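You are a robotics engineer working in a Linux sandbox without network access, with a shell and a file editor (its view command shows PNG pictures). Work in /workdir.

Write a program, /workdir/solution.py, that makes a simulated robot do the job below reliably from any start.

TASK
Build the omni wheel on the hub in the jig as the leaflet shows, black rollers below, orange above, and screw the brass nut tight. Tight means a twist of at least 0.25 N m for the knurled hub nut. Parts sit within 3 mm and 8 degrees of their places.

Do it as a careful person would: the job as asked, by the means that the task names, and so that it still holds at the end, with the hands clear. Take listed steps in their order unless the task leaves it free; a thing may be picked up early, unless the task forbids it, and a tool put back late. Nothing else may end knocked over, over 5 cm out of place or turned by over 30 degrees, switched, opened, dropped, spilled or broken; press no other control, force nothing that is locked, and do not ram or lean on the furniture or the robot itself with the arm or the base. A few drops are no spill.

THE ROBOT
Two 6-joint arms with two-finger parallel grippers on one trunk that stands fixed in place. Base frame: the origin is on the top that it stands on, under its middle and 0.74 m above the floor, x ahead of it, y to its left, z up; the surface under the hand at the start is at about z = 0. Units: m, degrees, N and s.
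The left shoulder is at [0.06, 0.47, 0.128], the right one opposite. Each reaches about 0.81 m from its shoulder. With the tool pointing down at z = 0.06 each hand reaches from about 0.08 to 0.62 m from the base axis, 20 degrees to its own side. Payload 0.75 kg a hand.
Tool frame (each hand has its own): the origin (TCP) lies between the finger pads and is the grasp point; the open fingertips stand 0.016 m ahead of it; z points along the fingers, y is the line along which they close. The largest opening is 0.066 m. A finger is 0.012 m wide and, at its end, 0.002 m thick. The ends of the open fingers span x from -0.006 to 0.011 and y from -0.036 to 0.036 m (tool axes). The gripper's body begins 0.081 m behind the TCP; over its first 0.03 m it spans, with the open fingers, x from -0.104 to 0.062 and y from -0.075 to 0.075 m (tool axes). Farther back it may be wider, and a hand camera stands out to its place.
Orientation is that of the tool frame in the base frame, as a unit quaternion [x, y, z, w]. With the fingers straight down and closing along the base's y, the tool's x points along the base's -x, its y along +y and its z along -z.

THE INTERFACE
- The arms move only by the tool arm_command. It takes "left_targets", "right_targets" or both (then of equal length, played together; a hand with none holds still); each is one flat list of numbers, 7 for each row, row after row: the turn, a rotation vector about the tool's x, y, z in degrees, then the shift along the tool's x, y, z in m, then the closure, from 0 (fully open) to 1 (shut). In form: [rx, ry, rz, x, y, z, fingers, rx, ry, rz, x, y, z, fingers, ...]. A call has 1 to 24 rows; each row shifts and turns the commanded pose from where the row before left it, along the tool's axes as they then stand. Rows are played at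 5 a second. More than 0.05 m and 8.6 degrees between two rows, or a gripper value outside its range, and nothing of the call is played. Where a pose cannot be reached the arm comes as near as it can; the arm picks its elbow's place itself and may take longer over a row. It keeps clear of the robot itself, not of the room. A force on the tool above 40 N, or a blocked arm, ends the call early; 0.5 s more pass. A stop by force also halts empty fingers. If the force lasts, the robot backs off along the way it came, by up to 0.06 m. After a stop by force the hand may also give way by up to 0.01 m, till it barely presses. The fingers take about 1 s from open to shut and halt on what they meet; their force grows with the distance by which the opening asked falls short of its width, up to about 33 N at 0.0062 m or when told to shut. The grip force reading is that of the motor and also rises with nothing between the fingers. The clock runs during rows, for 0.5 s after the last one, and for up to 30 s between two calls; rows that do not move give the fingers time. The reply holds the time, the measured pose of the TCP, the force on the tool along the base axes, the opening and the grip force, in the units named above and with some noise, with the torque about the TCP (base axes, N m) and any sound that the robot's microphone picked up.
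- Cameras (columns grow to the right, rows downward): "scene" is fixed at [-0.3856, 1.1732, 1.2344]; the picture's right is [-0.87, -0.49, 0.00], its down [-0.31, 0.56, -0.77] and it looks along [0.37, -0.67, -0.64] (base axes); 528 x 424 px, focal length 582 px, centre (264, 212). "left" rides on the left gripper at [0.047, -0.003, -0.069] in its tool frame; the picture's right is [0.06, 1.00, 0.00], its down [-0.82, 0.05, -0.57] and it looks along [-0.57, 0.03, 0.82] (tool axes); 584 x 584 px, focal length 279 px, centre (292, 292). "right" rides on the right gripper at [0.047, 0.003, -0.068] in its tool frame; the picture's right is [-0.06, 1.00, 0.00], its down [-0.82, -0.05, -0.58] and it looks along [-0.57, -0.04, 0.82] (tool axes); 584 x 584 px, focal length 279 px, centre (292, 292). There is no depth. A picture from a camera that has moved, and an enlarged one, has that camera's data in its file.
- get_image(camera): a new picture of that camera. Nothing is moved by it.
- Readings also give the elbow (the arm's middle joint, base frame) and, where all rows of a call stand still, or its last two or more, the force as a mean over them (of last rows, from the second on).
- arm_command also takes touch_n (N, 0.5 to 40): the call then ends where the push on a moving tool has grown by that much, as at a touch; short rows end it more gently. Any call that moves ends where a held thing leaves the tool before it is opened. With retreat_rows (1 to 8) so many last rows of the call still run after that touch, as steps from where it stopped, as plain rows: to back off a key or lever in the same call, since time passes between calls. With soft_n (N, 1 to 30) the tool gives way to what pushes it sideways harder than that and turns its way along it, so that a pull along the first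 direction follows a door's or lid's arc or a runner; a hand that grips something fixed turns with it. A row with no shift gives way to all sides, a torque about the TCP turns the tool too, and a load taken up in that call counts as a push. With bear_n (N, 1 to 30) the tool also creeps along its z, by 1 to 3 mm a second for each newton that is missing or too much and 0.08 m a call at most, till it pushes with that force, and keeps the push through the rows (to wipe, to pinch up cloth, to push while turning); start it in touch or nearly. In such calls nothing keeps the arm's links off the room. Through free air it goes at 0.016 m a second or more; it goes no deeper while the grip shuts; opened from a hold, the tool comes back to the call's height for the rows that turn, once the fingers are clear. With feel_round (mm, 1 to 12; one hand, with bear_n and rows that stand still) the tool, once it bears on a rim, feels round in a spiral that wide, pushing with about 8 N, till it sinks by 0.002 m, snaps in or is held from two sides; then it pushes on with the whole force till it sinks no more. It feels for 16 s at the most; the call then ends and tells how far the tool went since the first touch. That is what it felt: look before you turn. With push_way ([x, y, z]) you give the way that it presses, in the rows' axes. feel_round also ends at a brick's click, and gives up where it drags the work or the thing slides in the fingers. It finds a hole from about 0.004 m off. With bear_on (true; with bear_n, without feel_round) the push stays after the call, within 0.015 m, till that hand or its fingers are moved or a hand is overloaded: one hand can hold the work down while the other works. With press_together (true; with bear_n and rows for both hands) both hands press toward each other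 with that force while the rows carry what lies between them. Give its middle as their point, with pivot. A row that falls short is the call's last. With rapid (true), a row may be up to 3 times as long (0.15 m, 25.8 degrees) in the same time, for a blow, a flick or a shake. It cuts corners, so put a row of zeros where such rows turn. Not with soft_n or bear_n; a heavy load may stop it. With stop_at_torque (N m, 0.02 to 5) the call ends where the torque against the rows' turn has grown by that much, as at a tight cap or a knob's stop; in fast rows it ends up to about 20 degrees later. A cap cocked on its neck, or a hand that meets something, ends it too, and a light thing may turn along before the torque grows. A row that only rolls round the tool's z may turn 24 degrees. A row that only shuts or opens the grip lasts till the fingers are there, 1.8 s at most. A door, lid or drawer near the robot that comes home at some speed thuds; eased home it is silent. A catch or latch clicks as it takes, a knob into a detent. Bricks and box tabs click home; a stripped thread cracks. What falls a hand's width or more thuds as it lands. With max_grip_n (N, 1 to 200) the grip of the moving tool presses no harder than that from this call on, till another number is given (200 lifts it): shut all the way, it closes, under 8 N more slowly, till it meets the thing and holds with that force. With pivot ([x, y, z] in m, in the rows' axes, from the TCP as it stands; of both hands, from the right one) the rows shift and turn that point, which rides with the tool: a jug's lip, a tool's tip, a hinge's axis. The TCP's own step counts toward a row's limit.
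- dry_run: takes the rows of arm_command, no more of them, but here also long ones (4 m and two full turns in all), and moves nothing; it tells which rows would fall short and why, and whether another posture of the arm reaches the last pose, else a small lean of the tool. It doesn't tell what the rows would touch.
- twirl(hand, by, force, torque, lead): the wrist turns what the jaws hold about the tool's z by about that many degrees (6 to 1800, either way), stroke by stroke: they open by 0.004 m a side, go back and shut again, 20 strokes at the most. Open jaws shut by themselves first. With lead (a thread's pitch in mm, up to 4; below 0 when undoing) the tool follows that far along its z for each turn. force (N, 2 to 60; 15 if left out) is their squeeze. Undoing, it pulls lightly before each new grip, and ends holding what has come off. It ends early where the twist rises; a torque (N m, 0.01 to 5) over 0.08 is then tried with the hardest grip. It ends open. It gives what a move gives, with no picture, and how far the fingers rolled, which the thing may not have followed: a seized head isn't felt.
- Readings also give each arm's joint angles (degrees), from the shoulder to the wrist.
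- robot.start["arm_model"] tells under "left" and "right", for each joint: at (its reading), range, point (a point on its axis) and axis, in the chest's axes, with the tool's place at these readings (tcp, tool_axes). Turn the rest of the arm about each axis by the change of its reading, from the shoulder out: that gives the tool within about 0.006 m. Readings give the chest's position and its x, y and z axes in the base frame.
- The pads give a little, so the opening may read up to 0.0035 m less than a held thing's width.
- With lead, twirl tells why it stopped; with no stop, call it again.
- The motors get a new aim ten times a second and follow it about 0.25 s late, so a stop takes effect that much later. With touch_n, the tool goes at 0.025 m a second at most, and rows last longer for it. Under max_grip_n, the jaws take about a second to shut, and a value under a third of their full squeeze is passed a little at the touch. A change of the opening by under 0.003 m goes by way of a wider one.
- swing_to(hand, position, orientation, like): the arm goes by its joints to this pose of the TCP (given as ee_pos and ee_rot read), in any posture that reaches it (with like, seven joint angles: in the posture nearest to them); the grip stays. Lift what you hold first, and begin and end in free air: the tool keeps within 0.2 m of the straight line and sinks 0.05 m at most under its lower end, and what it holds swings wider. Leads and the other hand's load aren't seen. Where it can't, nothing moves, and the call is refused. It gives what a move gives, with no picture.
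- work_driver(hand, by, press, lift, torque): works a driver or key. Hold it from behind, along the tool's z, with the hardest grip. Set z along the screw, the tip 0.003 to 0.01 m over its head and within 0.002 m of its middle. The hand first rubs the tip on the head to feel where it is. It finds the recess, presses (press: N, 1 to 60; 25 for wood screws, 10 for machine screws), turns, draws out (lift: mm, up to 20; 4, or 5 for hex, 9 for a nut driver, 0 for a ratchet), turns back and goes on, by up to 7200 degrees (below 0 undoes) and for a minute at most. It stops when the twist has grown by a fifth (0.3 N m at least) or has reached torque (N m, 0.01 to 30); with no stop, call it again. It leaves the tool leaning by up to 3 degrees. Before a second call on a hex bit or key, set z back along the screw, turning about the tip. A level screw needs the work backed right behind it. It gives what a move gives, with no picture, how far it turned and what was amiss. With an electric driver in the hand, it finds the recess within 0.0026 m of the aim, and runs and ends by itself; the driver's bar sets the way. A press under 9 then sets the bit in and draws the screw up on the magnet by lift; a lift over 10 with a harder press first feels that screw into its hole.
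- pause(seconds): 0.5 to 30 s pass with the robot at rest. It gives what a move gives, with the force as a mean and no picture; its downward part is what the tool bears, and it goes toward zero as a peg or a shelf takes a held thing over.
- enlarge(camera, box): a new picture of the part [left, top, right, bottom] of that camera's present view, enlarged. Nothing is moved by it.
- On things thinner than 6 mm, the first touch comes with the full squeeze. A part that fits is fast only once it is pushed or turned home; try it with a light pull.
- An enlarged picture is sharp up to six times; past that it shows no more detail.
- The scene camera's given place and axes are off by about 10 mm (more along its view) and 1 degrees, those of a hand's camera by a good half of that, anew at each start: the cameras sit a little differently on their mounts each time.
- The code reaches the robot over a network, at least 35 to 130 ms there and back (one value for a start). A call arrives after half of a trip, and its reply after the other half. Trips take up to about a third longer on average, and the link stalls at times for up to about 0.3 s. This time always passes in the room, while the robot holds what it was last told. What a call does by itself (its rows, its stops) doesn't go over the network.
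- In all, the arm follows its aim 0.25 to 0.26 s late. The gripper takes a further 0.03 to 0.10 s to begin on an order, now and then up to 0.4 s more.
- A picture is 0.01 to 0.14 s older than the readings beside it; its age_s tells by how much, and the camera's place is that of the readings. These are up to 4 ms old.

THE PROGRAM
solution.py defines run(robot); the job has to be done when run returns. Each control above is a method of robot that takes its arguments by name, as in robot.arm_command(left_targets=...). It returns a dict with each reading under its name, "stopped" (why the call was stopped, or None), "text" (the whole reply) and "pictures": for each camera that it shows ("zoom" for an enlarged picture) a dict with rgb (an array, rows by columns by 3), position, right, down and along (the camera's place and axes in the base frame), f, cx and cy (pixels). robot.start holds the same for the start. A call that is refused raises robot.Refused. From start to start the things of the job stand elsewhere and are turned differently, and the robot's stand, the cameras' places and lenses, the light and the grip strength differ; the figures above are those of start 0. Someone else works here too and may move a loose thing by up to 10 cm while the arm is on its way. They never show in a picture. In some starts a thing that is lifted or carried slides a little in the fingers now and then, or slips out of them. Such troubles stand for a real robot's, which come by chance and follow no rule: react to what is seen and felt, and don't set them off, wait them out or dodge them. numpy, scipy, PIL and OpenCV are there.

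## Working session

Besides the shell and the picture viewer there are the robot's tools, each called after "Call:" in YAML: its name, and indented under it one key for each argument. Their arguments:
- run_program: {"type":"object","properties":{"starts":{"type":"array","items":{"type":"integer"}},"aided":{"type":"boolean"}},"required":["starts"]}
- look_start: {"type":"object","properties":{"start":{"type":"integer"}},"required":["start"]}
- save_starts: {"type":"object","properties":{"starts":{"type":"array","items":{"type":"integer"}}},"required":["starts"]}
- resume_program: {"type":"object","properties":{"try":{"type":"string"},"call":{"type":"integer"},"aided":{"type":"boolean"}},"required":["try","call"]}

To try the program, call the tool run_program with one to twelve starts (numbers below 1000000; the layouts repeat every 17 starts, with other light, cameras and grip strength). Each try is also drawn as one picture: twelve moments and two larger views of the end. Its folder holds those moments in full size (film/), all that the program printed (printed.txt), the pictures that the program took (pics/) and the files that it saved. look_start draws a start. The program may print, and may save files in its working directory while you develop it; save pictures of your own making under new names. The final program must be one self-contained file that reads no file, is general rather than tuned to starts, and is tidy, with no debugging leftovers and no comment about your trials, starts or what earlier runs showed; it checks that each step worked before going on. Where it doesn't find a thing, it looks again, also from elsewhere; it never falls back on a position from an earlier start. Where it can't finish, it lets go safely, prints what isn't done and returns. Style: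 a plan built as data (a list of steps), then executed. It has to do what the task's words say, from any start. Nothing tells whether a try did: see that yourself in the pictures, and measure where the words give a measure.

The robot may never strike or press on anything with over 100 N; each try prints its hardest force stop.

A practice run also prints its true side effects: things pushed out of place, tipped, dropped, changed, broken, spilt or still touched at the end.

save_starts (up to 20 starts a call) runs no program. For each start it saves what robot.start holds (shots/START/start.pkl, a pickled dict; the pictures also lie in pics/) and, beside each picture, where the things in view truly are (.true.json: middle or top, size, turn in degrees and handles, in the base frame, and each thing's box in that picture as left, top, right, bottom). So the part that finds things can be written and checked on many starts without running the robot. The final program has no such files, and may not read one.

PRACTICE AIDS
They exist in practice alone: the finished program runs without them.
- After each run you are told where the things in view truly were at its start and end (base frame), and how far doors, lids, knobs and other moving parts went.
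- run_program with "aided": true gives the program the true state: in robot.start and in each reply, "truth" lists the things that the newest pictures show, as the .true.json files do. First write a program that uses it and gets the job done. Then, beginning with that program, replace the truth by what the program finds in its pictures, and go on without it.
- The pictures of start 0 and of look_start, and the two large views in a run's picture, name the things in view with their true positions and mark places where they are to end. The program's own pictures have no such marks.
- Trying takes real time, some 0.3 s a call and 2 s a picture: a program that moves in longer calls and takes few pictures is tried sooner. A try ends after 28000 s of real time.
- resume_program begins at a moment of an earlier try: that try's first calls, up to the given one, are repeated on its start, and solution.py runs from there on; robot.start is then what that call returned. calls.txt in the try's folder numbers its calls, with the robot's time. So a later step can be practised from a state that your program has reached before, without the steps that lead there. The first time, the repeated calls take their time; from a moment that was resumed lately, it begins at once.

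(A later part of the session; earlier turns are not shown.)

```bash
cd /workdir; cat src/j_steps.py | head -260
```

```text
# ---------------------------------------------------------------- the steps

# Views of the table, about each shoulder: radius, lean of the fingers, and headings (outward is positive).
SURVEY = ((0.16, 0, (0, -85)), (0.27, 10, (-75, -10)), (0.40, 15, (-8, -38, -72)))
SURVEY_HEIGHT = 0.24
# Views of the hub: distance, lean and roll.
HUB_VIEWS = ((0.17, 12, -80), (0.17, 22, 80), (0.2, 32, 0))
# A roller's way into its pocket: shift toward its low end and height over its seat (mm), and tilt.
ROCKING = ((-1, 21, 9), (-1, 13.5, 9), (3.5, 12.5, 9), (3.5, 6, 9), (0.3, 4, 0), (0, -0.5, 0))
# Heights of a part's underside on its way down the hub.
OVER_STUD, ON_THREAD, OVER_HEX, ON_HEX = STUD_TOP + 9 * MM, STUD_TOP - 6 * MM, HEX_TOP + 6 * MM, HEX_TOP - 9 * MM
# The nut: degrees and descent of one stroke, and the twists (N m) at which it counts as snug and as tight.
STROKE, STROKE_SINK = 300, 2.3 * MM
SNUG, TIGHT, TIGHT_ENOUGH = 0.2, 0.5, 0.37
# Where to seek the wheel in a picture: a turn within the plates' play on the hub, and how far round (mm).
WHEEL_GUESSES = ((0, 3), (0, 6), (0, 9), (2.5, 4), (-2.5, 4), (5, 4), (-5, 4))
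# The share by which a roller's distance from the camera, judged by its size, may be off.
DEPTH_DOUBT = 0.02


def held_spread(kind):
    return spread(4, 0.7, 3, 0.1, 8, 2) if kind in ROLLERS else spread(4, 4, 5, 6, 6, 3)


def at_height(seat, z):
    return shift(z=z - seat[2, 3]) @ seat


class Builder:
    def __init__(self, robot):
        self.robot = robot
        self.arms = [Arm(robot, side) for side in ("left", "right")]
        self.world = None

    # ---- looking

    def view(self, arm, around=None):
        """A picture from the hand's camera, enlarged round some points if they are given."""
        if around is None:
            return View(self.robot.get_image(camera=arm.side)["pictures"][arm.side], arm)
        pixels = arm.lens.pixels(apply(inv(arm.tool @ arm.mount), around))
        half = min(np.ptp(pixels, axis=0).max() / 2, arm.lens.size.min() / 2)
        middle = np.clip((pixels.min(0) + pixels.max(0)) / 2, half, arm.lens.size - half)
        box = [int(v) for v in (*(middle - half), *(middle + half))]
        return View(self.robot.enlarge(camera=arm.side, box=box)["pictures"]["zoom"], arm)

    def look(self, arm):
        view = self.view(arm).mask_fingers()
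        self.world.note(view)
        return view

    def sight_fingers(self, arm):
        """Find the fingertips in the hand's camera, half open and open."""
        sightings = []
        for opening in (25 * MM, FULL_OPENING):
            arm.grip(opening)
            view = self.view(arm, apply(arm.tool, millimetres([(0, 55, 0), (0, -55, 0)])))
            sightings.append((view, "fingers", fit_fingers(view, min(opening, 65.8 * MM))))
        sightings.sort(key=lambda sighting: -sighting[2].score)
        arm.mount = inv(sightings[0][2].T)
        return sightings[:1] + [sighting for sighting in sightings[1:] if sighting[2].score > 0.85]

    def sweep(self, arm, places):
        """Views from those of some places, given as to `Arm.outward`, that an arm reaches."""
        views = []
        for place in places:
            q = arm.solve(arm.outward(*place))
            if arm.chain.slack(q) > 2:
                arm.swing(q)
                views.append(self.view(arm).mask_fingers())
        arm.swing(arm.parked)
        return views

    def hub_places(self, arm, hub):
        for distance, lean, roll in HUB_VIEWS:
            lean += 8 * (arm.distance(hub) > 0.53)
            out, _, up = turn(EY, lean) @ (distance * EZ)
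            yield arm.facing(hub), arm.distance(hub) - out, 0.03 + up, lean, roll

    def survey(self):
        """Look over the table with both hands, calibrate the arms on what they see, and map it."""
        for arm in self.arms:
            arm.swing(arm.parked)
        views, sightings = [], [sighting for arm in self.arms for sighting in self.sight_fingers(arm)]
        for turned in (0, 14, 7):
            for arm in self.arms:
                more = self.sweep(arm, [(arm.sign * (azimuth + turned), radius, SURVEY_HEIGHT, lean)
                                        for radius, lean, azimuths in SURVEY for azimuth in azimuths])
                views += more
                sightings += sight(more, PLATES, rough=True)
            calibrate(self.arms, sightings, np.eye(4))
            jigs = sight(views, ["jig"])
            if jigs:
                break
        else:
            raise Trouble("the jig is not to be seen")
        view, _, fit = max(jigs, key=lambda sighting: sighting[2].score)
        hub = upright(view.camera @ fit.T)
        close = [view for arm in self.arms for view in self.sweep(arm, self.hub_places(arm, hub[:3, 3]))]
        sightings += sight(close, PLATES) + [turned_like(sighting, hub) for sighting in jigs + sight(close, ["jig"])]
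        self.world = World(calibrate(self.arms, sightings, hub), views + close, self.arms)

    def look_from(self, arm, place):
        """A wide view from a place, or None if the arm cannot get there."""
        try:
            self.travel(arm, arm.outward(*place))
            arm.grip(FULL_OPENING)
        except Trouble:
            return None
        return self.look(arm)

    def nearest_arms(self):
        return sorted(self.arms, key=lambda arm: norm(arm.tool[:3, 3] - self.world.hub[:3, 3]))

    def over_wheel(self, arm, turned=0):
        hub = self.world.hub[:3, 3]
        return arm.facing(hub) + turned, arm.distance(hub) - 0.06, 0.2, 22

    def search(self, kind, near, turned):
        """Look over the table until all parts of a kind are found, beginning near a point."""
        places = [(arm, self.over_wheel(arm, turned / 2)) for arm in self.arms]
        places += [(arm, (arm.sign * azimuth + turned, radius + 0.03, 0.2, lean))
                   for arm in self.arms for radius, lean, azimuths in SURVEY for azimuth in azimuths]
        for arm, place in sorted(places, key=lambda item: norm((item[0].outward(*item[1])[:3, 3] - near)[:2])):
            if self.world.missing(kind) <= 0:
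                return
            self.look_from(arm, place)

    # ---- moving

    def travel(self, arm, T, load=None):
        """Bring a tool to a pose through free air, with the other arm out of the way."""
        other, = (one for one in self.arms if one is not arm)
        self.park(other)
        self.swing(arm, arm.solve(arm.drawn_in(T)), load)

    def park(self, arm):
        if np.abs(arm.q - arm.parked).max() > 0.1:
            self.swing(arm, arm.parked)

    def swing(self, arm, q, load=None):
        if arm.chain.slack(q) < 1:
            raise Trouble("the %s arm cannot reach the pose" % arm.side)
        for stop in route(self.world, arm, q, load):
            arm.swing(stop)

    def stand_clear(self):
        for arm in self.arms if self.world else ():
            self.park(arm)

    # ---- taking and putting down

    def pick(self, job):
        """Take a loose part, looking at it again from just above."""
        arm, thing = job.arm, job.thing
        for _ in range(3):
            self.travel(arm, job.take.tool @ shift(z=-HOVER))
            arm.grip(job.take.opening)
            self.look(arm)
            if thing not in self.world.loose:
                raise Trouble("the %s part is not where it was" % thing.kind)
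            take = taking(self.world, arm, thing, job.grip)
            if take is None:
                raise Trouble("the %s part cannot be taken as planned" % thing.kind)
            change, job.take = inv(job.take.tool) @ take.tool, take
            if angle_of(change) < 15 and norm(change[:3, 3]) < 15 * MM:
                break
        else:
            self.travel(arm, job.take.tool @ shift(z=-HOVER))
        arm.grip(job.take.opening)
        arm.move(job.take.tool @ shift(z=-25 * MM), job.take.tool)
        if (inv(job.take.tool) @ arm.tool)[2, 3] < -8 * MM:
            raise Trouble("the hand does not get down to the %s part" % thing.kind)
        arm.grip(0.0)
        job.held = job.grip @ shift(*(inv(job.take.tool) @ arm.tool)[:3, 3] * (1, 0, 1))
        self.check_hold(job)
        self.world.loose.remove(thing)
        arm.move(shift(*job.take.rise) @ arm.tool, step=10 * MM)
        self.check_hold(job)

    def holds(self, job):
        return job.arm.closure == 1 and -6 * MM < job.arm.opening - HANDLING[job.thing.kind].width < 5 * MM

    def check_hold(self, job):
        if not self.holds(job):
            raise Trouble("the %s part is not in the fingers" % job.thing.kind)

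    def see_held(self, job, view):
        """Measure how the part sits in the fingers; gives its shape and pose in the picture."""
        self.check_hold(job)
        kind, mount = job.thing.kind, job.arm.mount
        guesses = [(inv(job.held @ spin(EY, pitch) @ mount), 6 * MM) for pitch in (0, 8, -8, 18, -18)]
        fit = best_fit(view, SHAPES[kind], guesses, held_spread(kind))
        if fit.score < 0.4:
            raise Trouble("the %s part is not seen in the fingers" % kind)
        job.held = inv(mount @ fit.T)
        return SHAPES[kind], fit.T

    def carry(self, job):
        self.travel(job.arm, shift(*job.put.rise) @ job.put.part @ job.held, (job.thing.kind, job.held))

    def lay_down(self, job):
        """Put the held part on the table."""
        self.carry(job)
        try:
            self.see_held(job, self.view(job.arm).mask_fingers())
        except Trouble:
            self.check_hold(job)
        tool = job.put.part @ job.held
        job.arm.move(shift(*job.put.rise / 3) @ tool, shift(z=-1 * MM) @ tool)
        self.let_go(job.arm, job.put.opening)
        self.world.loose.append(Thing(job.thing.kind, job.put.part))

    def let_go(self, arm, opening):
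        arm.grip(opening)
        arm.move(arm.tool @ shift(z=-20 * MM), arm.tool @ shift(z=-HOVER), step=10 * MM)

    def recover(self, job):
        """After a mishap: put a held part back where it lay, or else open the fingers, and get clear.

        A part that is already on the hub is let go there, since pulling at it could lift the hub out of the jig.
        """
        arm, thing = job.arm, job.thing
        thing.failures.append((arm, job.grip))
        if self.holds(job) and thing not in self.world.loose and not self.world.caught(thing.kind, arm.tool @ inv(job.held)):
            try:
                if self.world.on_wheel(arm.tool[:3, 3]):
                    arm.move(at_height(arm.tool, max(arm.tool[2, 3], 0.14)))
                job.put = job.take
                self.lay_down(job)
                self.world.loose[-1].failures = thing.failures
                return
            except Trouble as trouble:
                print("Mishap:", trouble)
        arm.grip(max(arm.opening + 6 * MM, job.take.opening))
        arm.back_off(HOVER if arm.tool[2, 3] < 0.12 else 0.0)
        self.look(arm)

    # ---- seating

    def wheel_shift(self, view, kind, covers, pressed=False):
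        """The wheel's pose as a view shows it, against its pose in the map; None if it doesn't show."""
        base = self.world.built[0] if kind in PLATES else self.world.top_plate()
        tilt = 1.5 if pressed else 0.3
        sigma = spread(2, 2, 1.5, 0.3, 0.3, 0.2) if kind in PLATES else spread(2, 2, 1.5, tilt, tilt, 1.5)
        guesses = [(view.local(base.T @ spin(EZ, yaw)), reach * MM)
                   for yaw, reach in WHEEL_GUESSES if yaw == 0 or base.kind in PLATES]
        fit = best_fit(view, SHAPES[base.kind], guesses, sigma, covers + self.world.covers(view, base), enough=0.77)
        return view.camera @ fit.T @ inv(base.T) if fit.score > 0.4 else None

    def measure(self, job, pressed=False):
        """Picture the held part over the wheel; gives its seat as this arm sees it, and its offset from there."""
        arm, kind = job.arm, job.thing.kind
        around = apply(arm.tool, millimetres([(-25, 0, 10), (50, 40, 25), (50, -40, 25)])) if kind in ROLLERS else None
        view = self.view(arm, around).mask_fingers()
        moved = self.wheel_shift(view, kind, [self.see_held(job, view)], pressed)
        if moved is None:
            raise Trouble("the wheel is not seen in its place")
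```

```bash
cd /workdir; cat src/j_steps.py | tail -n +261; cat src/k_plan.py; cat dev.py mk.sh build.sh
```

```text
        seat = moved @ job.put.part
        return seat, (arm.tool @ inv(job.held) - seat)[:3, 3]

    def line_up(self, job, seat, z, within):
        """Bring the held part onto the hub's axis at a height; gives its seat as last seen."""
        for _ in range(3):
            job.arm.move(at_height(seat, z) @ job.held)
            seat, offset = self.measure(job)
            if norm(offset[:2]) < within:
                break
        return seat

    def rock_in(self, job, seat):
        """Poses that take a roller into its pocket one end first, so that the pocket's wall guides the other."""
        hard = self.world.obstacles(seat[:3, 3])[0]

        def way(side):
            axis = side * seat[:3, 0]
            return [pose(turn(np.cross(EZ, axis), tilt) @ seat[:3, :3], seat[:3, 3] + (ahead * axis + up * EZ) * MM)
                    @ job.held for ahead, up, tilt in ROCKING]

        def cost(poses):
            room = min(hand_gap(T, job.arm.opening, hard) for T in poses[:2]) / MM
            return min(strain(job.arm, poses), 50) + 3 * max(0, 3 - room) + 10 * poses[0][2, 2]

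        return min(way(1), way(-1), key=cost)

    def seat_roller(self, job):
        self.carry(job)
        seat, offset = self.measure(job)
        for attempt in range(6):
            if offset[2] > 8 * MM:
                job.arm.move(*self.rock_in(job, seat), step=4 * MM)
            else:
                job.arm.move(shift(z=6 * MM) @ seat @ job.held, shift(z=-0.5 * MM) @ seat @ job.held, step=3 * MM)
            seat, offset = self.measure(job, pressed=True)
            if offset[2] < (2.5 * MM if attempt < 2 else 5.5 * MM) and norm(offset[:2]) < 3 * MM:
                return
            if offset[2] > 8 * MM or norm(offset[:2]) > 5 * MM:
                job.arm.move(shift(z=25 * MM - offset[2]) @ job.arm.tool)
                seat, offset = self.measure(job)
        raise Trouble("the roller does not go into its pocket")

    def seat_plate(self, job):
        """Thread a plate over the stud, start it on the hexagon, and take it down as far as it slides freely."""
        arm = job.arm
        self.carry(job)
        seat = self.line_up(job, self.measure(job)[0], OVER_STUD, 2 * MM)
        for yaw in (0, 0, 1.5, -1.5, 0):
            seat = self.line_up(job, seat, OVER_HEX, 1.5 * MM)
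            arm.move(at_height(seat, ON_HEX) @ spin(EZ, yaw) @ job.held)
            seat, offset = self.measure(job)
            if seat[2, 3] + offset[2] < ON_HEX + 4.5 * MM:
                break
            if seat[2, 3] + offset[2] > OVER_HEX:
                seat = self.line_up(job, seat, OVER_STUD, 1.5 * MM)
        else:
            raise Trouble("the %s plate does not go onto the hub" % job.thing.kind)
        for z in np.linspace(ON_HEX, seat[2, 3], int((ON_HEX - seat[2, 3]) / (16 * MM)) + 2)[1:]:
            goal = at_height(seat, z) @ job.held
            arm.move(goal)
            if arm.tool[2, 3] > goal[2, 3] + 7 * MM:
                return

    def wound_back(self, arm, seat, grip):
        """The nut's seat, turned so that the wrist has a whole stroke ahead of it."""
        q = arm.solve(at_height(seat, STUD_TOP) @ grip)
        return seat @ spin(EZ, STROKE / 2 + arm.clockwise * np.degrees(q[5]))

    def seat_nut(self, job):
        """Set the nut on the stud and start it on the thread."""
        job.put.part = self.wound_back(job.arm, job.put.part, job.held)
        self.carry(job)
        seat = self.line_up(job, self.measure(job)[0], OVER_STUD - 3 * MM, 1.2 * MM)
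        job.arm.move(at_height(seat, ON_THREAD) @ job.held)
        self.stroke(job.arm)

    def judge(self, view, thing):
        """Where a part lies that should be in its seat (None if it doesn't show), and whether it is in."""
        kind, seat, covers = thing.kind, thing.T, self.world.covers(view, thing)
        T = view.local(at_height(seat, ON_THREAD) if kind == "nut" else seat)
        fit = fit_again(view, SHAPES[kind], T, spread(2, 2, 2, 0.1, 0.7, 2), 3 * MM, covers)
        free = fit_again(view, SHAPES[kind], T, spread(4, 4, 8, 0.1 if kind in ROLLERS else 5, 8, 8), 8 * MM, covers)
        fit = free if free.score > fit.score + 0.03 else fit
        moved = self.wheel_shift(view, kind, [(SHAPES[kind], fit.T)])
        if fit.score < 0.55 or fit.count < 40 or moved is None:
            return None, False
        T = inv(moved) @ view.camera @ fit.T
        if T[2, 3] < seat[2, 3] - 4 * MM:
            return None, False
        miss = apply(inv(seat) @ T, millimetres([(22, 0, 0), (-22, 0, 0), (0, 0, 0)]))
        if kind in ROLLERS:
            eye = apply(inv(seat), view.camera[:3, 3])
            miss -= eye * np.clip(miss[2] @ eye / (eye @ eye), -DEPTH_DOUBT, DEPTH_DOUBT)
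            return T, np.hypot(miss[:, 1], miss[:, 2]).max() < 2.6 * MM and abs(miss[2, 0]) < 3 * MM
        return T, norm(miss[2, :2]) < 3 * MM and miss[:, 2].max() < (17 * MM if kind == "nut" else 3 * MM)

    def inspect(self, arm, kind, seat):
        """Look at a part that should be in its seat. It goes on the list of the built or of the loose parts."""
        around = seat[:3, 3] + 45 * MM * np.vstack([EX, -EX, EY, -EY]) if kind in ROLLERS else None
        T, seated = self.judge(self.view(arm, around).mask_fingers(), Thing(kind, seat))
        if seated:
            self.world.built.append(Thing(kind, seat))
        elif T is not None:
            self.world.loose.append(Thing(kind, T, seen_from=0.15))

    def examine(self, kind, seat):
        """Bring a hand over a seat to see whether a part that is on no list sits in it."""
        for _, arm, _, put in seat_options(self.world, self.arms, kind, seat)[:1]:
            self.travel(arm, put.tool @ shift(z=-HOVER))
            arm.grip(FULL_OPENING if kind == "nut" else put.opening)
            self.inspect(arm, kind, seat)

    # ---- the steps of the plan

    def carry_out(self, job):
        kind = job.thing.kind
        try:
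            self.pick(job)
            if job.to_seat:
                (self.seat_roller if kind in ROLLERS else self.seat_plate if kind in PLATES else self.seat_nut)(job)
                self.let_go(job.arm, job.put.opening)
                self.inspect(job.arm, kind, job.put.part)
            else:
                self.lay_down(job)
        except Trouble as trouble:
            print("Mishap:", trouble)
            self.recover(job)

    def make_room(self, kind, seat, before):
        """Move away the parts of a kind that the parts `before`, once built in, would put out of the hand's reach."""
        world = self.world
        wheel = [Thing(other, world.hub @ place) for other, place in before]

        def hemmed_in(thing):
            return norm(thing.place[:2] - world.hub[:2, 3]) < 0.2 and not any(
                taking(world, arm, thing, grip, 25 - cost, wheel)
                for arm in self.arms for cost, grip in HANDLING[kind].all_grips)

        for attempt in range(8):
            if attempt < 3:
                self.search(kind, world.hub[:3, 3], 12 * (attempt % 3 - 1))
            things = list(filter(hemmed_in, world.of_kind(kind)))
            options = things and seat_options(world, self.arms, kind, world.hub @ seat, wheel)
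            job = options and relay_job(world, self.arms, things, options, wheel)
            if not job:
                return
            self.carry_out(job)

    def install(self, kind, seat):
        """Get a part of a kind into its seat, by way of another place on the table if need be."""
        world, seat, last_seen = self.world, self.world.hub @ seat, self.world.hub[:3, 3]
        for attempt in range(8):
            unsure = world.missing(kind) > 0 and (attempt or not world.of_kind(kind))
            if unsure and world.on_wheel(last_seen) and not world.filled(seat):
                self.examine(kind, seat)
            if world.filled(seat):
                return
            if unsure:
                self.search(kind, last_seen, 12 * (attempt % 3 - 1))
            options = seat_options(world, self.arms, kind, seat)
            job = options and best_job(world, self.arms, world.of_kind(kind), options)
            if job:
                self.carry_out(job)
                last_seen = job.arm.tool[:3, 3]
            else:
                world.loose, last_seen = [thing for thing in world.loose if thing.kind != kind], world.hub[:3, 3]
        if not world.filled(seat):
            raise Trouble("the %s part could not be put in" % kind)

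    def check_rollers(self, kind, seats):
        """Look at all rollers of a layer before they are covered, and put back any that is out."""
        world, arm = self.world, self.nearest_arms()[0]
        world.loose = [thing for thing in world.loose if thing.kind != kind]
        self.travel(arm, arm.outward(*self.over_wheel(arm)))
        arm.grip(FULL_OPENING)
        view = self.view(arm, apply(world.top_plate().T, SKINS["white"] * 1.15)).mask_fingers()
        world.built = [thing for thing in world.built if thing.kind != kind or self.judge(view, thing)[1]]
        for seat in seats:
            self.install(kind, seat)

    def see_nut(self, arm, seat, height):
        """The nut's seat as an arm sees it, and the nut's height over that, which was `height` when last seen."""
        view, shape = self.view(arm).mask_fingers(), SHAPES["nut"]
        fit = fit_again(view, shape, view.local(shift(z=height) @ seat), spread(2, 2, 4, 1, 1, 0.1), 4 * MM)
        moved = self.wheel_shift(view, "nut", [(shape, fit.T)])
        if fit.score < 0.45 or moved is None:
            self.world.built.pop()
            raise Trouble("the nut is not seen on the stud")
        return moved @ seat, (view.camera @ fit.T - moved @ seat)[2, 3]

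    def stroke(self, arm):
        """Turn the held nut on by one stroke; tells whether it became snug."""
        try:
            arm.roll(STROKE, STROKE_SINK, stop_at_torque=SNUG)
            return False
        except Stopped:
            arm.aim = arm.resting(arm.q)
            return True

    def wrench(self, arm):
        """Twist the held nut in small steps, until it is tight or slips in the fingers; gives the greatest twist."""
        twists = [0.0]
        while twists[-1] < TIGHT and len(twists) < 12:
            arm.roll(1.5)
            twists.append(arm.torque[2])
        return max(twists)

    def tighten(self, seat):
        """Screw the nut down, stroke by stroke, until it sits on the wheel and resists the twist that is asked.

        For strokes the nut is held on the wrist's axis, for the last twist in the middle of the pads.
        """
        self.install("nut", seat)
        grip, opening = HANDLING["nut"].grips[0][1], HANDLING["nut"].width + 12 * MM
        arm, height, twists, snug, firm = self.nearest_arms()[0], 10 * MM, [0.0], False, False
        seat = self.wound_back(arm, self.world.hub @ seat, grip)
        above = at_height(seat, STUD_TOP + 32 * MM) @ grip
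        for count in range(16):
            self.travel(arm, above)
            arm.grip(opening)
            seen, height = self.see_nut(arm, seat, height)
            if height < 2.5 * MM and max(twists) > (TIGHT if len(twists) <= 3 else TIGHT_ENOUGH):
                print("The nut is down and took a twist of %.2f N m." % max(twists))
                return
            firm = height < (2.5 * MM if snug else -np.inf if firm else 0.7 * MM)
            tool = shift(z=max(height - 0.5 * MM, 0.0)) @ seen @ grip
            tool = tool @ spin(EZ, 7 * count) @ shift(x=-3 * MM) if firm else tool
            try:
                arm.move(shift(z=12 * MM) @ tool, tool)
                arm.grip(0.0)
                twists = twists + [self.wrench(arm)] if firm else [0.0]
                snug = twists[-1] > SNUG if firm else self.stroke(arm)
            except Trouble as trouble:
                print("Mishap:", trouble)
            arm.grip(opening)
            arm.move(at_height(arm.tool, above[2, 3]), step=10 * MM)
        raise Trouble("the nut did not get tight")


# ---------------------------------------------------------------- the plan

def pockets(first, plate_top):
    """The six rollers' seats in a slotted plate."""
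    place = shift(SLOT_MID, 0, plate_top - SLOT_DEPTH + 1.9 * MM) @ spin(EZ, 90)
    return [spin(EZ, first + 60 * k) @ place for k in range(6)]


# The layers in the leaflet's order, each with its parts' seats in the jig's frame.
LAYERS = [("blue", [shift(z=FLANGE_TOP)]),
          ("black", pockets(0, FLANGE_TOP + 12 * MM)),
          ("white", [shift(z=FLANGE_TOP + 12 * MM)]),
          ("orange", pockets(30, FLANGE_TOP + 42 * MM)),
          ("green", [shift(z=FLANGE_TOP + 42 * MM)]),
          ("nut", [shift(z=FLANGE_TOP + 54 * MM)])]


def make_plan():
    """The steps: what each is called, and the builder's method that does it, with its arguments."""
    clearing, building, wheel = [], [], []
    for kind, seats in LAYERS:
        name = kind + (" roller" if kind in ROLLERS else " plate" if kind in PLATES else "")
        if wheel:
            before = wheel + [(kind, seat) for seat in seats[:-1]]
            clearing.append(("clear any %s from beside the hub" % name, Builder.make_room, (kind, seats[-1], before)))
        building += [("put in the %s (%d of %d)" % (name, k + 1, len(seats)), Builder.install, (kind, seat))
                     for k, seat in enumerate(seats)]
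        if kind in ROLLERS:
            building.append(("check the %ss" % name, Builder.check_rollers, (kind, seats)))
        wheel += [(kind, seat) for seat in seats]
    return [("look over the table", Builder.survey, ()), *clearing, *building,
            ("screw the nut tight", Builder.tighten, (wheel[-1][1],))]


def succeeds(builder, name, method, arguments):
    """Carry out one step, with two more tries if it fails."""
    for _ in range(3):
        try:
            method(builder, *arguments)
            return True
        except Trouble as trouble:
            print("Could not %s: %s." % (name, trouble))
    return False


def run(robot):
    builder, plan = Builder(robot), make_plan()
    while plan and succeeds(builder, *plan[0]):
        plan.pop(0)
    succeeds(builder, "take the hands away", Builder.stand_clear, ())
    print("Not done: %s." % "; ".join(step[0] for step in plan) if plan else "The wheel is built and the nut is tight.")

import pickle,time,zlib,base64
LOG=[]
import builtins
TRACE=open('trace.txt','w') if __import__('os').getcwd()!='/workdir' else None
def print(*a):
    builtins.print(*a,file=TRACE); TRACE and TRACE.flush()
    if str(a[0]).startswith(('Mishap','Could','Not done','The ','real')): builtins.print(*a)
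_fa=fit_again
def fit_again(view,shape,T,sigma,reach,covers=()):
    f=_fa(view,shape,T,sigma,reach,covers)
    name=lambda s:[k for k,v in SHAPES.items() if v is s][0]
    LOG.append((getattr(view,'no',-1),name(shape),T,f.T,f.score,f.count,[(name(c),t) for c,t in covers]))
    return f
def two(n): return [max(x[4] for x in LOG[n:] if (x[1]==LOG[n][1])==same) for same in (True,False)]
_view=Builder.view; VIEWS=[]
def view(self,arm,around=None):
    v=_view(self,arm,around); v.no=len(VIEWS); VIEWS.append((arm.side,arm.opening,arm.mount.copy(),v.camera)); return v
Builder.view=view
def dump(): pickle.dump((LOG,VIEWS),open('log.pkl','wb'))
np.set_printoptions(precision=1,suppress=True,linewidth=200)
def start_key(robot): return 'k%d'%(int(np.abs(np.array(robot.start['pictures']['scene']['position'])*(1e4,1e7,1e10)).sum())%10**9)
def save_state(b,name):
    d={k:v for k,v in vars(b.world).items() if k not in('loose','built')}
    open(name,'wb').write(zlib.compress(pickle.dumps((d,[vars(t) for t in b.world.loose],[vars(t) for t in b.world.built],[(a.offsets,a.mount,a.base) for a in b.arms]))))
def load_state(b,text):
    d,loose,built,cal=pickle.loads(zlib.decompress(base64.b64decode(text)))
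    b.world=w=World.__new__(World); vars(w).update(d); w.loose=[Thing(**{**t,'failures':[]}) for t in loose]; w.built=[Thing(**t) for t in built]
    for a,c in zip(b.arms,cal): a.offsets,a.mount,a.base=c
_survey=Builder.survey
def survey(self):
    key=start_key(self.robot); t=time.time()
    if key in STATES:
        load_state(self,STATES[key])
        for a in self.arms: a.swing(a.parked)
    else:
        _survey(self); save_state(self,key+'.state')
    w=self.world; print('survey %.0fs'%(time.time()-t),w.hub[:3,3]*1000,[len(w.of_kind(k)) for k in LOOSE_KINDS],*[a.base*1000 for a in self.arms])
Builder.survey=survey
T0=time.time(); MOVES=[]
_measure=Builder.measure
def measure(self,job,pressed=False):
    n=len(LOG); seat,off=_measure(self,job,pressed); a=job.arm; l=off
    if job.thing.kind in ROLLERS: x=seat[:3,0]; l=(off@x,off@np.cross(EZ,x),off[2])
    print('    %s v%d (%.1f %.1f %.1f) %.1fdeg s%.2f/%.2f Fz%.0f'%('P' if pressed else 'm',len(VIEWS)-1,*np.array(l)/MM,angle_of(inv(seat)@a.tool@inv(job.held)),*two(n),a.reply[a.side+'_contact_force'][2]),untwist(inv(job.grip)@job.held)*(1e3,1e3,1e3,57,57,57))
    return seat,off
Builder.measure=measure
_judge=Builder.judge
def judge(self,view,thing):
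    n=len(LOG); T,ok=_judge(self,view,thing)
    print('   judge v%d'%view.no,thing.kind,None if T is None else untwist(inv(thing.T)@T)*(1e3,1e3,1e3,57,57,57),*['%.2f'%l[4] for l in LOG[n:n+2]],'%.2f'%max(l[4] for l in LOG[n+2:]),'OK' if ok else 'NOT-IN'); return T,ok
Builder.judge=judge
_sn=Builder.see_nut
def see_nut(self,arm,seat,h):
    n=len(LOG); s,h=_sn(self,arm,seat,h); print('   nut v%d h%.1f s%.2f/%.2f'%(len(VIEWS)-1,h/MM,*two(n))); return s,h
Builder.see_nut=see_nut
_roll=Arm.roll
def roll(self,*a,**k):
    try: _roll(self,*a,**k)
    finally: print('     roll',a[0],'q6 %.0f T %.2f'%(np.degrees(self.q[5]),self.torque[2]),self.reply[self.side+'_contact_force'],self.opening)
Arm.roll=roll
_search=Builder.search
def search(self,kind,*a):
    n=len(VIEWS); _search(self,kind,*a)
    if len(VIEWS)>n: print('  search',kind,'v%d-%d'%(n,len(VIEWS)-1),'missing',self.world.missing(kind))
Builder.search=search
_co=Builder.carry_out
def carry_out(self,job):
    lean=lambda T:np.degrees(np.arccos(-T[2,2]))
    print('%s %s %s cost %.0f from'%('SEAT' if job.to_seat else 'RELAY',job.thing.kind,job.arm.side,job.cost),job.thing.place/MM,'lean %.0f/%.0f v%d call %d t%.0f'%(lean(job.take.tool),lean(job.put.tool),len(VIEWS),CALLS[0],time.time()-T0))
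    return _co(self,job)
Builder.carry_out=carry_out
_move=Arm.move
def move(self,*poses,**k):
    start=self.tool; _move(self,*poses,**k); MOVES.append((self.side,start,poses[-1],self.tool,self.q.copy(),self.closure,self.opening))
Arm.move=move
CALLS=[0]; KNOWN={'truth','stopped','taken','text','pictures','time_s'}
class Counting:
    def __init__(s,r): s.r=r; s.start=r.start; s.Refused=r.Refused
    def __getattr__(s,n):
        f=getattr(s.r,n)
        def g(**k):
            CALLS[0]+=1
            try: r=f(**k)
            except s.Refused as e: print('  REFUSED',n,e,k.get('like')); raise
            extra=[x for x in r if x not in KNOWN and not x.startswith(('left_','right_','chest')) and 'times;' not in x and 'joints allow' not in x]
            if extra: print('  HEARD call',CALLS[0],[(x,r[x]) for x in extra])
            return r
        return g
def dump(): pickle.dump((LOG,VIEWS),open('log.pkl','wb')); pickle.dump(MOVES,open('moves.pkl','wb'))
_run=run
def run(robot):
    try: _run(Counting(robot))
    finally: dump(); print('real %.0f s'%(time.time()-T0))
#!/bin/bash
# mk.sh [exp file] : development build, with cached surveys
cd /workdir; ./build.sh
cp -n runs/*/*.state states/ 2>/dev/null
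python - <<P
import glob,base64,os
S={os.path.basename(f)[:-6]:base64.b64encode(open(f,'rb').read()).decode() for f in glob.glob('states/*.state')} if not os.environ.get('FRESH') else {}
open('solution.py','w').write(open('lib.py').read()+'\nSTATES=%r\n'%S+open('dev.py').read()+open('${1:-exp.py}').read())
P
python -c "import solution"
#!/bin/bash
cd /workdir; cat src/[a-z]_*.py > lib.py
```

```bash
cd /workdir; ls runs | tail -8; for d in runs/030*; do echo == $d; grep "HEARD\|REFUSED\|RELAY\|search\|NOT-IN\|Mishap\|Could\|real" $d/trace.txt | cut -c1-200; done
```

```text
029_start16
029_start21
029_start24
029_start9
030_start10
030_start11
030_start3
030_start5
== runs/030_start10
RELAY black left cost -36 from [370.2 153.6  11.7] lean 12/0 v24 call 54 t163
  REFUSED swing_to it found no way there; nothing moved [56.70320591563939, 52.817196775106964, 0.0, 29.06694932771435, 10.517853178694184, 74.75747227394999, 148.94174952222218]
RELAY orange right cost 5 from [ 503.2 -226.8   12.7] lean 1/0 v86 call 281 t747
  HEARD call 391 [('stopped in row 17 (left hand)', 'the torque grew by the amount asked; the commanded pose is now the measured one')]
real 1260 s
== runs/030_start11
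RELAY nut left cost 7 from [419.2  55.5   1.7] lean 1/0 v24 call 54 t171
Mishap: the orange part cannot be taken as planned
RELAY orange right cost 36 from [ 174.  -383.4   11.7] lean 12/0 v86 call 286 t781
  HEARD call 392 [('stopped in row 17 (left hand)', 'the torque grew by the amount asked; the commanded pose is now the measured one')]
real 1233 s
== runs/030_start3
   judge v30 black None 0.18 0.27 0.85 NOT-IN
  search black v31-31 missing 0
RELAY orange right cost 4 from [ 451.  -361.2   13. ] lean 5/0 v66 call 227 t562
  REFUSED swing_to it found no way there; nothing moved [59.4701376987514, 39.5472311227635, 0.0, 26.314408534181894, 0.675330185968322, 106.46798250374185, 154.2096233890141]
  HEARD call 329 [('stopped in row 17 (left hand)', 'the torque grew by the amount asked; the commanded pose is now the measured one')]
real 1014 s
== runs/030_start5
RELAY orange right cost 16 from [423.8 -27.6  11.7] lean 10/8 v64 call 215 t558
RELAY nut left cost 18 from [480.9  48.9  -0.9] lean 10/10 v77 call 266 t732
  HEARD call 328 [('stopped in row 16 (left hand)', 'the torque grew by the amount asked; the commanded pose is now the measured one')]
real 1061 s
```

```bash
cd /workdir; FRESH=1 ./mk.sh; wc solution.py
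```

```text
 2082 12169 97623 solution.py
```

```bash
cd /workdir; grep -v '^    [mP] \|^     roll' runs/030_start3/trace.txt | cut -c1-160 | head -24
```

```text
survey 2s [327.9  90.4   0. ] [1, 1, 1, 6, 6, 1] [ 0.1  0.1 -0.5] [-0.1 -0.1 -0.1]
SEAT blue left cost 3 from [175.2 274.   -0.2] lean 8/8 v0 call 2 t3
   judge v5 blue [ 0.   0.1  0.5 -0.2  0.  -0. ] 0.83 0.83 0.78 OK
SEAT black left cost 2 from [406.2 582.6  12.8] lean 0/0 v6 call 23 t41
   judge v10 black [ 0.5 -0.1  0.6 -0.  -0.1  0.4] 0.80 0.80 0.85 OK
SEAT black left cost 3 from [346.  309.5  12.4] lean 0/0 v11 call 40 t79
   judge v16 black [ 0.   0.   0.7 -0.   0.2 -0.2] 0.86 0.86 0.88 OK
SEAT black left cost 7 from [457.8 317.1  13.5] lean 16/16 v17 call 58 t125
   judge v21 black [ 0.1  0.3  0.8 -0.   0.2  0.9] 0.84 0.84 0.90 OK
SEAT black left cost 9 from [474.9 438.   13. ] lean 9/8 v22 call 75 t172
   judge v25 black [ 0.6 -0.1  0.6  0.  -0.   0.8] 0.87 0.87 0.85 OK
SEAT black left cost 10 from [469.6 246.   13.5] lean 7/8 v26 call 90 t207
   judge v29 black [ 0.8  0.3  0.3 -0.   0.1 -0.1] 0.84 0.84 0.87 OK
   judge v30 black None 0.18 0.27 0.85 NOT-IN
  search black v31-31 missing 0
SEAT black left cost 4 from [382.5 172.7  11.7] lean 1/0 v32 call 111 t253
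   judge v35 black [-0.  -0.5  1.2 -0.   0.2 -0.1] 0.86 0.86 0.86 OK
   judge v36 black [ 0.6 -0.4 -0.4 -0.1 -0.1  0.1] 0.78 0.78 0.85 OK
   judge v36 black [-0.   0.4  0.3 -0.1 -0.3  0.2] 0.76 0.77 0.85 OK
   judge v36 black [ 0.2  0.3 -0.1 -0.2 -0.1  0.2] 0.86 0.85 0.85 OK
   judge v36 black [ 0.8  0.1  0.2 -0.1  0.1  0.3] 0.88 0.89 0.85 OK
   judge v36 black [ 1.   0.6  0.1 -0.1 -0.1 -0.2] 0.85 0.85 0.85 OK
   judge v36 black [ 0.2 -0.5  0.4 -0.2 -0.   0. ] 0.81 0.82 0.85 OK
SEAT white left cost 1 from [135.8  25.5  -0.2] lean 8/8 v37 call 129 t302
```

Call:
run_program:
  starts: [12,13,14,15]

```text
start 12: the program ran to its end; ended at 934 s after 416 calls; force stops 0; side effects: none; picture: runs/031_start12/film.png
truly, at the start (base frame, m): slotted plate middle [0.182, 0.137, 0.006], turned -72.0 degrees; middle plate middle [0.141, -0.075, 0.015], turned -96.0 degrees; cover plate middle [0.372, -0.212, 0.006], turned -98.0 degrees; wheel roller middle [0.483, 0.176, 0.013], turned -178.0 degrees; wheel roller middle [0.376, 0.164, 0.013], turned -172.0 degrees; wheel roller middle [0.462, 0.008, 0.013], turned -136.0 degrees; wheel roller middle [0.429, 0.441, 0.013], turned -40.0 degrees; wheel roller middle [0.225, 0.485, 0.013], turned -99.0 degrees; wheel roller middle [0.382, 0.264, 0.013], turned -161.0 degrees; wheel roller middle [0.158, -0.217, 0.013], turned -110.0 degrees; wheel roller middle [0.206, -0.492, 0.013], turned 132.0 degrees; wheel roller middle [0.48, -0.497, 0.013], turned -147.0 degrees; wheel roller middle [0.344, -0.496, 0.013], turned 104.0 degrees; wheel roller middle [0.517, -0.282, 0.013], turned 51.0 degrees; wheel roller middle [0.422, -0.43, 0.013], turned 95.0 degrees; knurled hub nut middle [0.343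, 0.102, 0.007], turned -35.0 degrees
truly, at the end (base frame, m): slotted plate middle [0.33, -0.01, 0.041], turned 147.0 degrees; middle plate middle [0.33, -0.01, 0.062], turned 147.0 degrees; cover plate middle [0.33, -0.01, 0.083], turned -152.0 degrees; wheel roller middle [0.274, -0.039, 0.044], turned -63.0 degrees; wheel roller middle [0.277, 0.024, 0.044], turned 57.0 degrees; wheel roller middle [0.385, 0.019, 0.044], turned 118.0 degrees; wheel roller middle [0.333, 0.053, 0.044], turned -3.0 degrees; wheel roller middle [0.327, -0.073, 0.044], turned -3.0 degrees; wheel roller middle [0.383, -0.044, 0.044], turned -123.0 degrees; wheel roller middle [0.301, 0.045, 0.074], turned -153.0 degrees; wheel roller middle [0.363, 0.043, 0.074], turned -33.0 degrees; wheel roller middle [0.296, -0.062, 0.074], turned 147.0 degrees; wheel roller middle [0.359, -0.066, 0.074], turned -153.0 degrees; wheel roller middle [0.267, -0.007, 0.074], turned 88.0 degrees; wheel roller middle [0.393, -0.013, 0.074], turned -92.0 degrees; knurled hub nut middle [0.33, -0.01, 0.096], turned 72.0 degrees
The nut is down and took a twist of 0.56 N m.
The wheel is built and the nut is tight.
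real 1520 s

start 13: the program ran to its end; ended at 827 s after 426 calls; force stops 0; side effects: none; picture: runs/031_start13/film.png
truly, at the start (base frame, m): slotted plate middle [0.164, 0.22, 0.006], turned -116.0 degrees; middle plate middle [0.252, -0.089, 0.015], turned -92.0 degrees; cover plate middle [0.429, -0.099, 0.006], turned -97.0 degrees; wheel roller middle [0.344, 0.255, 0.013], turned 2.0 degrees; wheel roller middle [0.309, 0.45, 0.022], turned -93.0 degrees; wheel roller middle [0.313, 0.279, 0.013], turned -145.0 degrees; wheel roller middle [0.191, 0.545, 0.013], turned -108.0 degrees; wheel roller middle [0.475, 0.245, 0.013], turned -41.0 degrees; wheel roller middle [0.428, 0.312, 0.013], turned 34.0 degrees; wheel roller middle [0.474, -0.281, 0.013], turned -1.0 degrees; wheel roller middle [0.291, -0.362, 0.013], turned -111.0 degrees; wheel roller middle [0.211, 0.042, 0.013], turned -114.0 degrees; wheel roller middle [0.16, -0.336, 0.013], turned -99.0 degrees; wheel roller middle [0.562, -0.25, 0.013], turned -149.0 degrees; wheel roller middle [0.419, -0.397, 0.013], turned 53.0 degrees; knurled hub nut middle [0.451, 0.041, 0.007], turned 87.0 degrees
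truly, at the end (base frame, m): slotted plate middle [0.33, 0.09, 0.041], turned -92.0 degrees; middle plate middle [0.33, 0.09, 0.062], turned 28.0 degrees; cover plate middle [0.33, 0.09, 0.083], turned -151.0 degrees; wheel roller middle [0.332, 0.152, 0.044], turned -2.0 degrees; wheel roller middle [0.327, 0.027, 0.044], turned -1.0 degrees; wheel roller middle [0.274, 0.06, 0.044], turned 118.0 degrees; wheel roller middle [0.385, 0.119, 0.044], turned 118.0 degrees; wheel roller middle [0.383, 0.057, 0.044], turned 58.0 degrees; wheel roller middle [0.276, 0.122, 0.044], turned -122.0 degrees; wheel roller middle [0.295, 0.037, 0.074], turned -32.0 degrees; wheel roller middle [0.364, 0.143, 0.074], turned -32.0 degrees; wheel roller middle [0.301, 0.146, 0.074], turned 27.0 degrees; wheel roller middle [0.393, 0.087, 0.074], turned 87.0 degrees; wheel roller middle [0.267, 0.092, 0.074], turned -93.0 degrees; wheel roller middle [0.359, 0.035, 0.074], turned 27.0 degrees; knurled hub nut middle [0.33, 0.09, 0.096], turned -176.0 degrees
Mishap: the white part is not where it was
The nut is down and took a twist of 0.53 N m.
The wheel is built and the nut is tight.
real 1364 s

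start 14: the program ran to its end; ended at 834 s after 410 calls; force stops 0; side effects: none; picture: runs/031_start14/film.png
truly, at the start (base frame, m): slotted plate middle [0.167, 0.167, 0.006], turned 160.0 degrees; middle plate middle [0.191, -0.077, 0.015], turned 136.0 degrees; cover plate middle [0.445, -0.014, 0.006], turned 84.0 degrees; wheel roller middle [0.475, 0.517, 0.013], turned -75.0 degrees; wheel roller middle [0.474, 0.43, 0.013], turned 55.0 degrees; wheel roller middle [0.369, 0.522, 0.013], turned -59.0 degrees; wheel roller middle [0.431, 0.154, 0.013], turned -23.0 degrees; wheel roller middle [0.445, 0.244, 0.013], turned -62.0 degrees; wheel roller middle [0.376, 0.321, 0.021], turned 164.0 degrees; wheel roller middle [0.174, -0.247, 0.013], turned -44.0 degrees; wheel roller middle [0.286, -0.324, 0.013], turned 32.0 degrees; wheel roller middle [0.124, -0.345, 0.013], turned 70.0 degrees; wheel roller middle [0.451, -0.322, 0.013], turned -68.0 degrees; wheel roller middle [0.356, -0.366, 0.013], turned 1.0 degrees; wheel roller middle [0.37, -0.142, 0.021], turned -1.0 degrees; knurled hub nut middle [0.482, 0.316, 0.007], turned 13.0 degrees
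truly, at the end (base frame, m): slotted plate middle [0.33, 0.09, 0.041], turned 87.0 degrees; middle plate middle [0.33, 0.09, 0.062], turned -94.0 degrees; cover plate middle [0.33, 0.09, 0.083], turned -33.0 degrees; wheel roller middle [0.385, 0.119, 0.044], turned -62.0 degrees; wheel roller middle [0.383, 0.057, 0.044], turned -123.0 degrees; wheel roller middle [0.327, 0.027, 0.044], turned 177.0 degrees; wheel roller middle [0.277, 0.123, 0.044], turned -123.0 degrees; wheel roller middle [0.274, 0.062, 0.044], turned -63.0 degrees; wheel roller middle [0.333, 0.153, 0.044], turned 177.0 degrees; wheel roller middle [0.302, 0.146, 0.074], turned 26.0 degrees; wheel roller middle [0.296, 0.037, 0.074], turned 147.0 degrees; wheel roller middle [0.392, 0.087, 0.074], turned -94.0 degrees; wheel roller middle [0.359, 0.034, 0.074], turned 26.0 degrees; wheel roller middle [0.267, 0.095, 0.074], turned 86.0 degrees; wheel roller middle [0.364, 0.143, 0.074], turned 147.0 degrees; knurled hub nut middle [0.33, 0.09, 0.096], turned -170.0 degrees
Mishap: the black part is not where it was
The nut is down and took a twist of 0.56 N m.
The wheel is built and the nut is tight.
real 1351 s

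start 15: the program ran to its end; ended at 813 s after 387 calls; force stops 0; side effects: none; picture: runs/031_start15/film.png
truly, at the start (base frame, m): slotted plate middle [0.386, 0.139, 0.006], turned -12.0 degrees; middle plate middle [0.159, -0.045, 0.015], turned -89.0 degrees; cover plate middle [0.451, -0.229, 0.006], turned -87.0 degrees; wheel roller middle [0.195, 0.29, 0.021], turned 19.0 degrees; wheel roller middle [0.461, 0.414, 0.013], turned -75.0 degrees; wheel roller middle [0.483, 0.309, 0.013], turned 96.0 degrees; wheel roller middle [0.385, 0.478, 0.013], turned -122.0 degrees; wheel roller middle [0.395, 0.29, 0.015], turned -158.0 degrees; wheel roller middle [0.231, 0.446, 0.013], turned 155.0 degrees; wheel roller middle [0.092, -0.253, 0.021], turned -45.0 degrees; wheel roller middle [0.569, -0.269, 0.013], turned -74.0 degrees; wheel roller middle [0.191, -0.185, 0.021], turned 90.0 degrees; wheel roller middle [0.358, -0.39, 0.013], turned 102.0 degrees; wheel roller middle [0.284, -0.45, 0.013], turned 98.0 degrees; wheel roller middle [0.476, -0.4, 0.013], turned 69.0 degrees; knurled hub nut middle [0.4, -0.026, 0.007], turned -108.0 degrees
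truly, at the end (base frame, m): slotted plate middle [0.33, -0.01, 0.041], turned -152.0 degrees; middle plate middle [0.33, -0.01, 0.062], turned 149.0 degrees; cover plate middle [0.33, -0.01, 0.083], turned -93.0 degrees; wheel roller middle [0.328, -0.072, 0.044], turned -2.0 degrees; wheel roller middle [0.277, 0.023, 0.044], turned -122.0 degrees; wheel roller middle [0.275, -0.04, 0.044], turned 118.0 degrees; wheel roller middle [0.331, 0.053, 0.044], turned 178.0 degrees; wheel roller middle [0.386, 0.019, 0.044], turned 118.0 degrees; wheel roller middle [0.383, -0.043, 0.044], turned -122.0 degrees; wheel roller middle [0.363, 0.045, 0.074], turned 149.0 degrees; wheel roller middle [0.393, -0.011, 0.074], turned -91.0 degrees; wheel roller middle [0.267, -0.008, 0.074], turned 89.0 degrees; wheel roller middle [0.36, -0.064, 0.074], turned -151.0 degrees; wheel roller middle [0.298, -0.064, 0.074], turned 149.0 degrees; wheel roller middle [0.3, 0.045, 0.074], turned 29.0 degrees; knurled hub nut middle [0.33, -0.01, 0.096], turned 120.0 degrees
The nut is down and took a twist of 0.53 N m.
The wheel is built and the nut is tight.
real 1367 s
```

```bash
cd /workdir; ls runs | tail -5; for d in runs/031*; do echo == $d; grep "HEARD\|REFUSED\|RELAY\|search\|NOT-IN\|Mishap\|Could\|real" $d/trace.txt | cut -c1-170; done; awk 'length>120{print FILENAME": "FNR": "length}' src/*.py
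```

```text
030_start5
031_start12
031_start13
031_start14
031_start15
== runs/031_start12
RELAY orange right cost 14 from [ 206.7 -489.6   12.6] lean 16/20 v91 call 284 t995
RELAY nut left cost 27 from [337.9 100.   -0.4] lean 10/10 v104 call 335 t1169
  HEARD call 399 [('stopped in row 16 (right hand)', 'the torque grew by the amount asked; the commanded pose is now the measured one')]
real 1520 s
== runs/031_start13
Mishap: the white part is not where it was
RELAY orange right cost 3 from [ 289.4 -362.1   13. ] lean 2/0 v89 call 280 t812
  HEARD call 408 [('stopped in row 19 (left hand)', 'the torque grew by the amount asked; the commanded pose is now the measured one')]
  HEARD call 422 [('left hand out of reach, approached as far as the arm can', "row 1 (row 1: the arm can't take that pose from this posture; short by 0.0 m and 3.0 degre
real 1364 s
== runs/031_start14
Mishap: the black part is not where it was
RELAY orange right cost 5 from [ 170.4 -247.5   11.7] lean 1/0 v67 call 206 t637
RELAY orange right cost 4 from [ 366.4 -139.    14.1] lean 2/0 v90 call 290 t875
  HEARD call 388 [('stopped in row 16 (left hand)', 'the torque grew by the amount asked; the commanded pose is now the measured one')]
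real 1351 s
== runs/031_start15
RELAY nut right cost -12 from [401.4 -26.7  -0.8] lean 20/20 v24 call 54 t328
  HEARD call 366 [('stopped in row 16 (right hand)', 'the torque grew by the amount asked; the commanded pose is now the measured one')]
real 1367 s
src/g_sight.py: 73: 124
src/g_sight.py: 232: 142
src/g_sight.py: 234: 129
src/h_world.py: 24: 123
src/h_world.py: 46: 121
src/h_world.py: 82: 126
src/h_world.py: 100: 123
src/h_world.py: 122: 124
src/h_world.py: 147: 125
src/i_plan.py: 60: 121
src/i_plan.py: 109: 126
src/i_plan.py: 253: 122
src/j_steps.py: 227: 125
```

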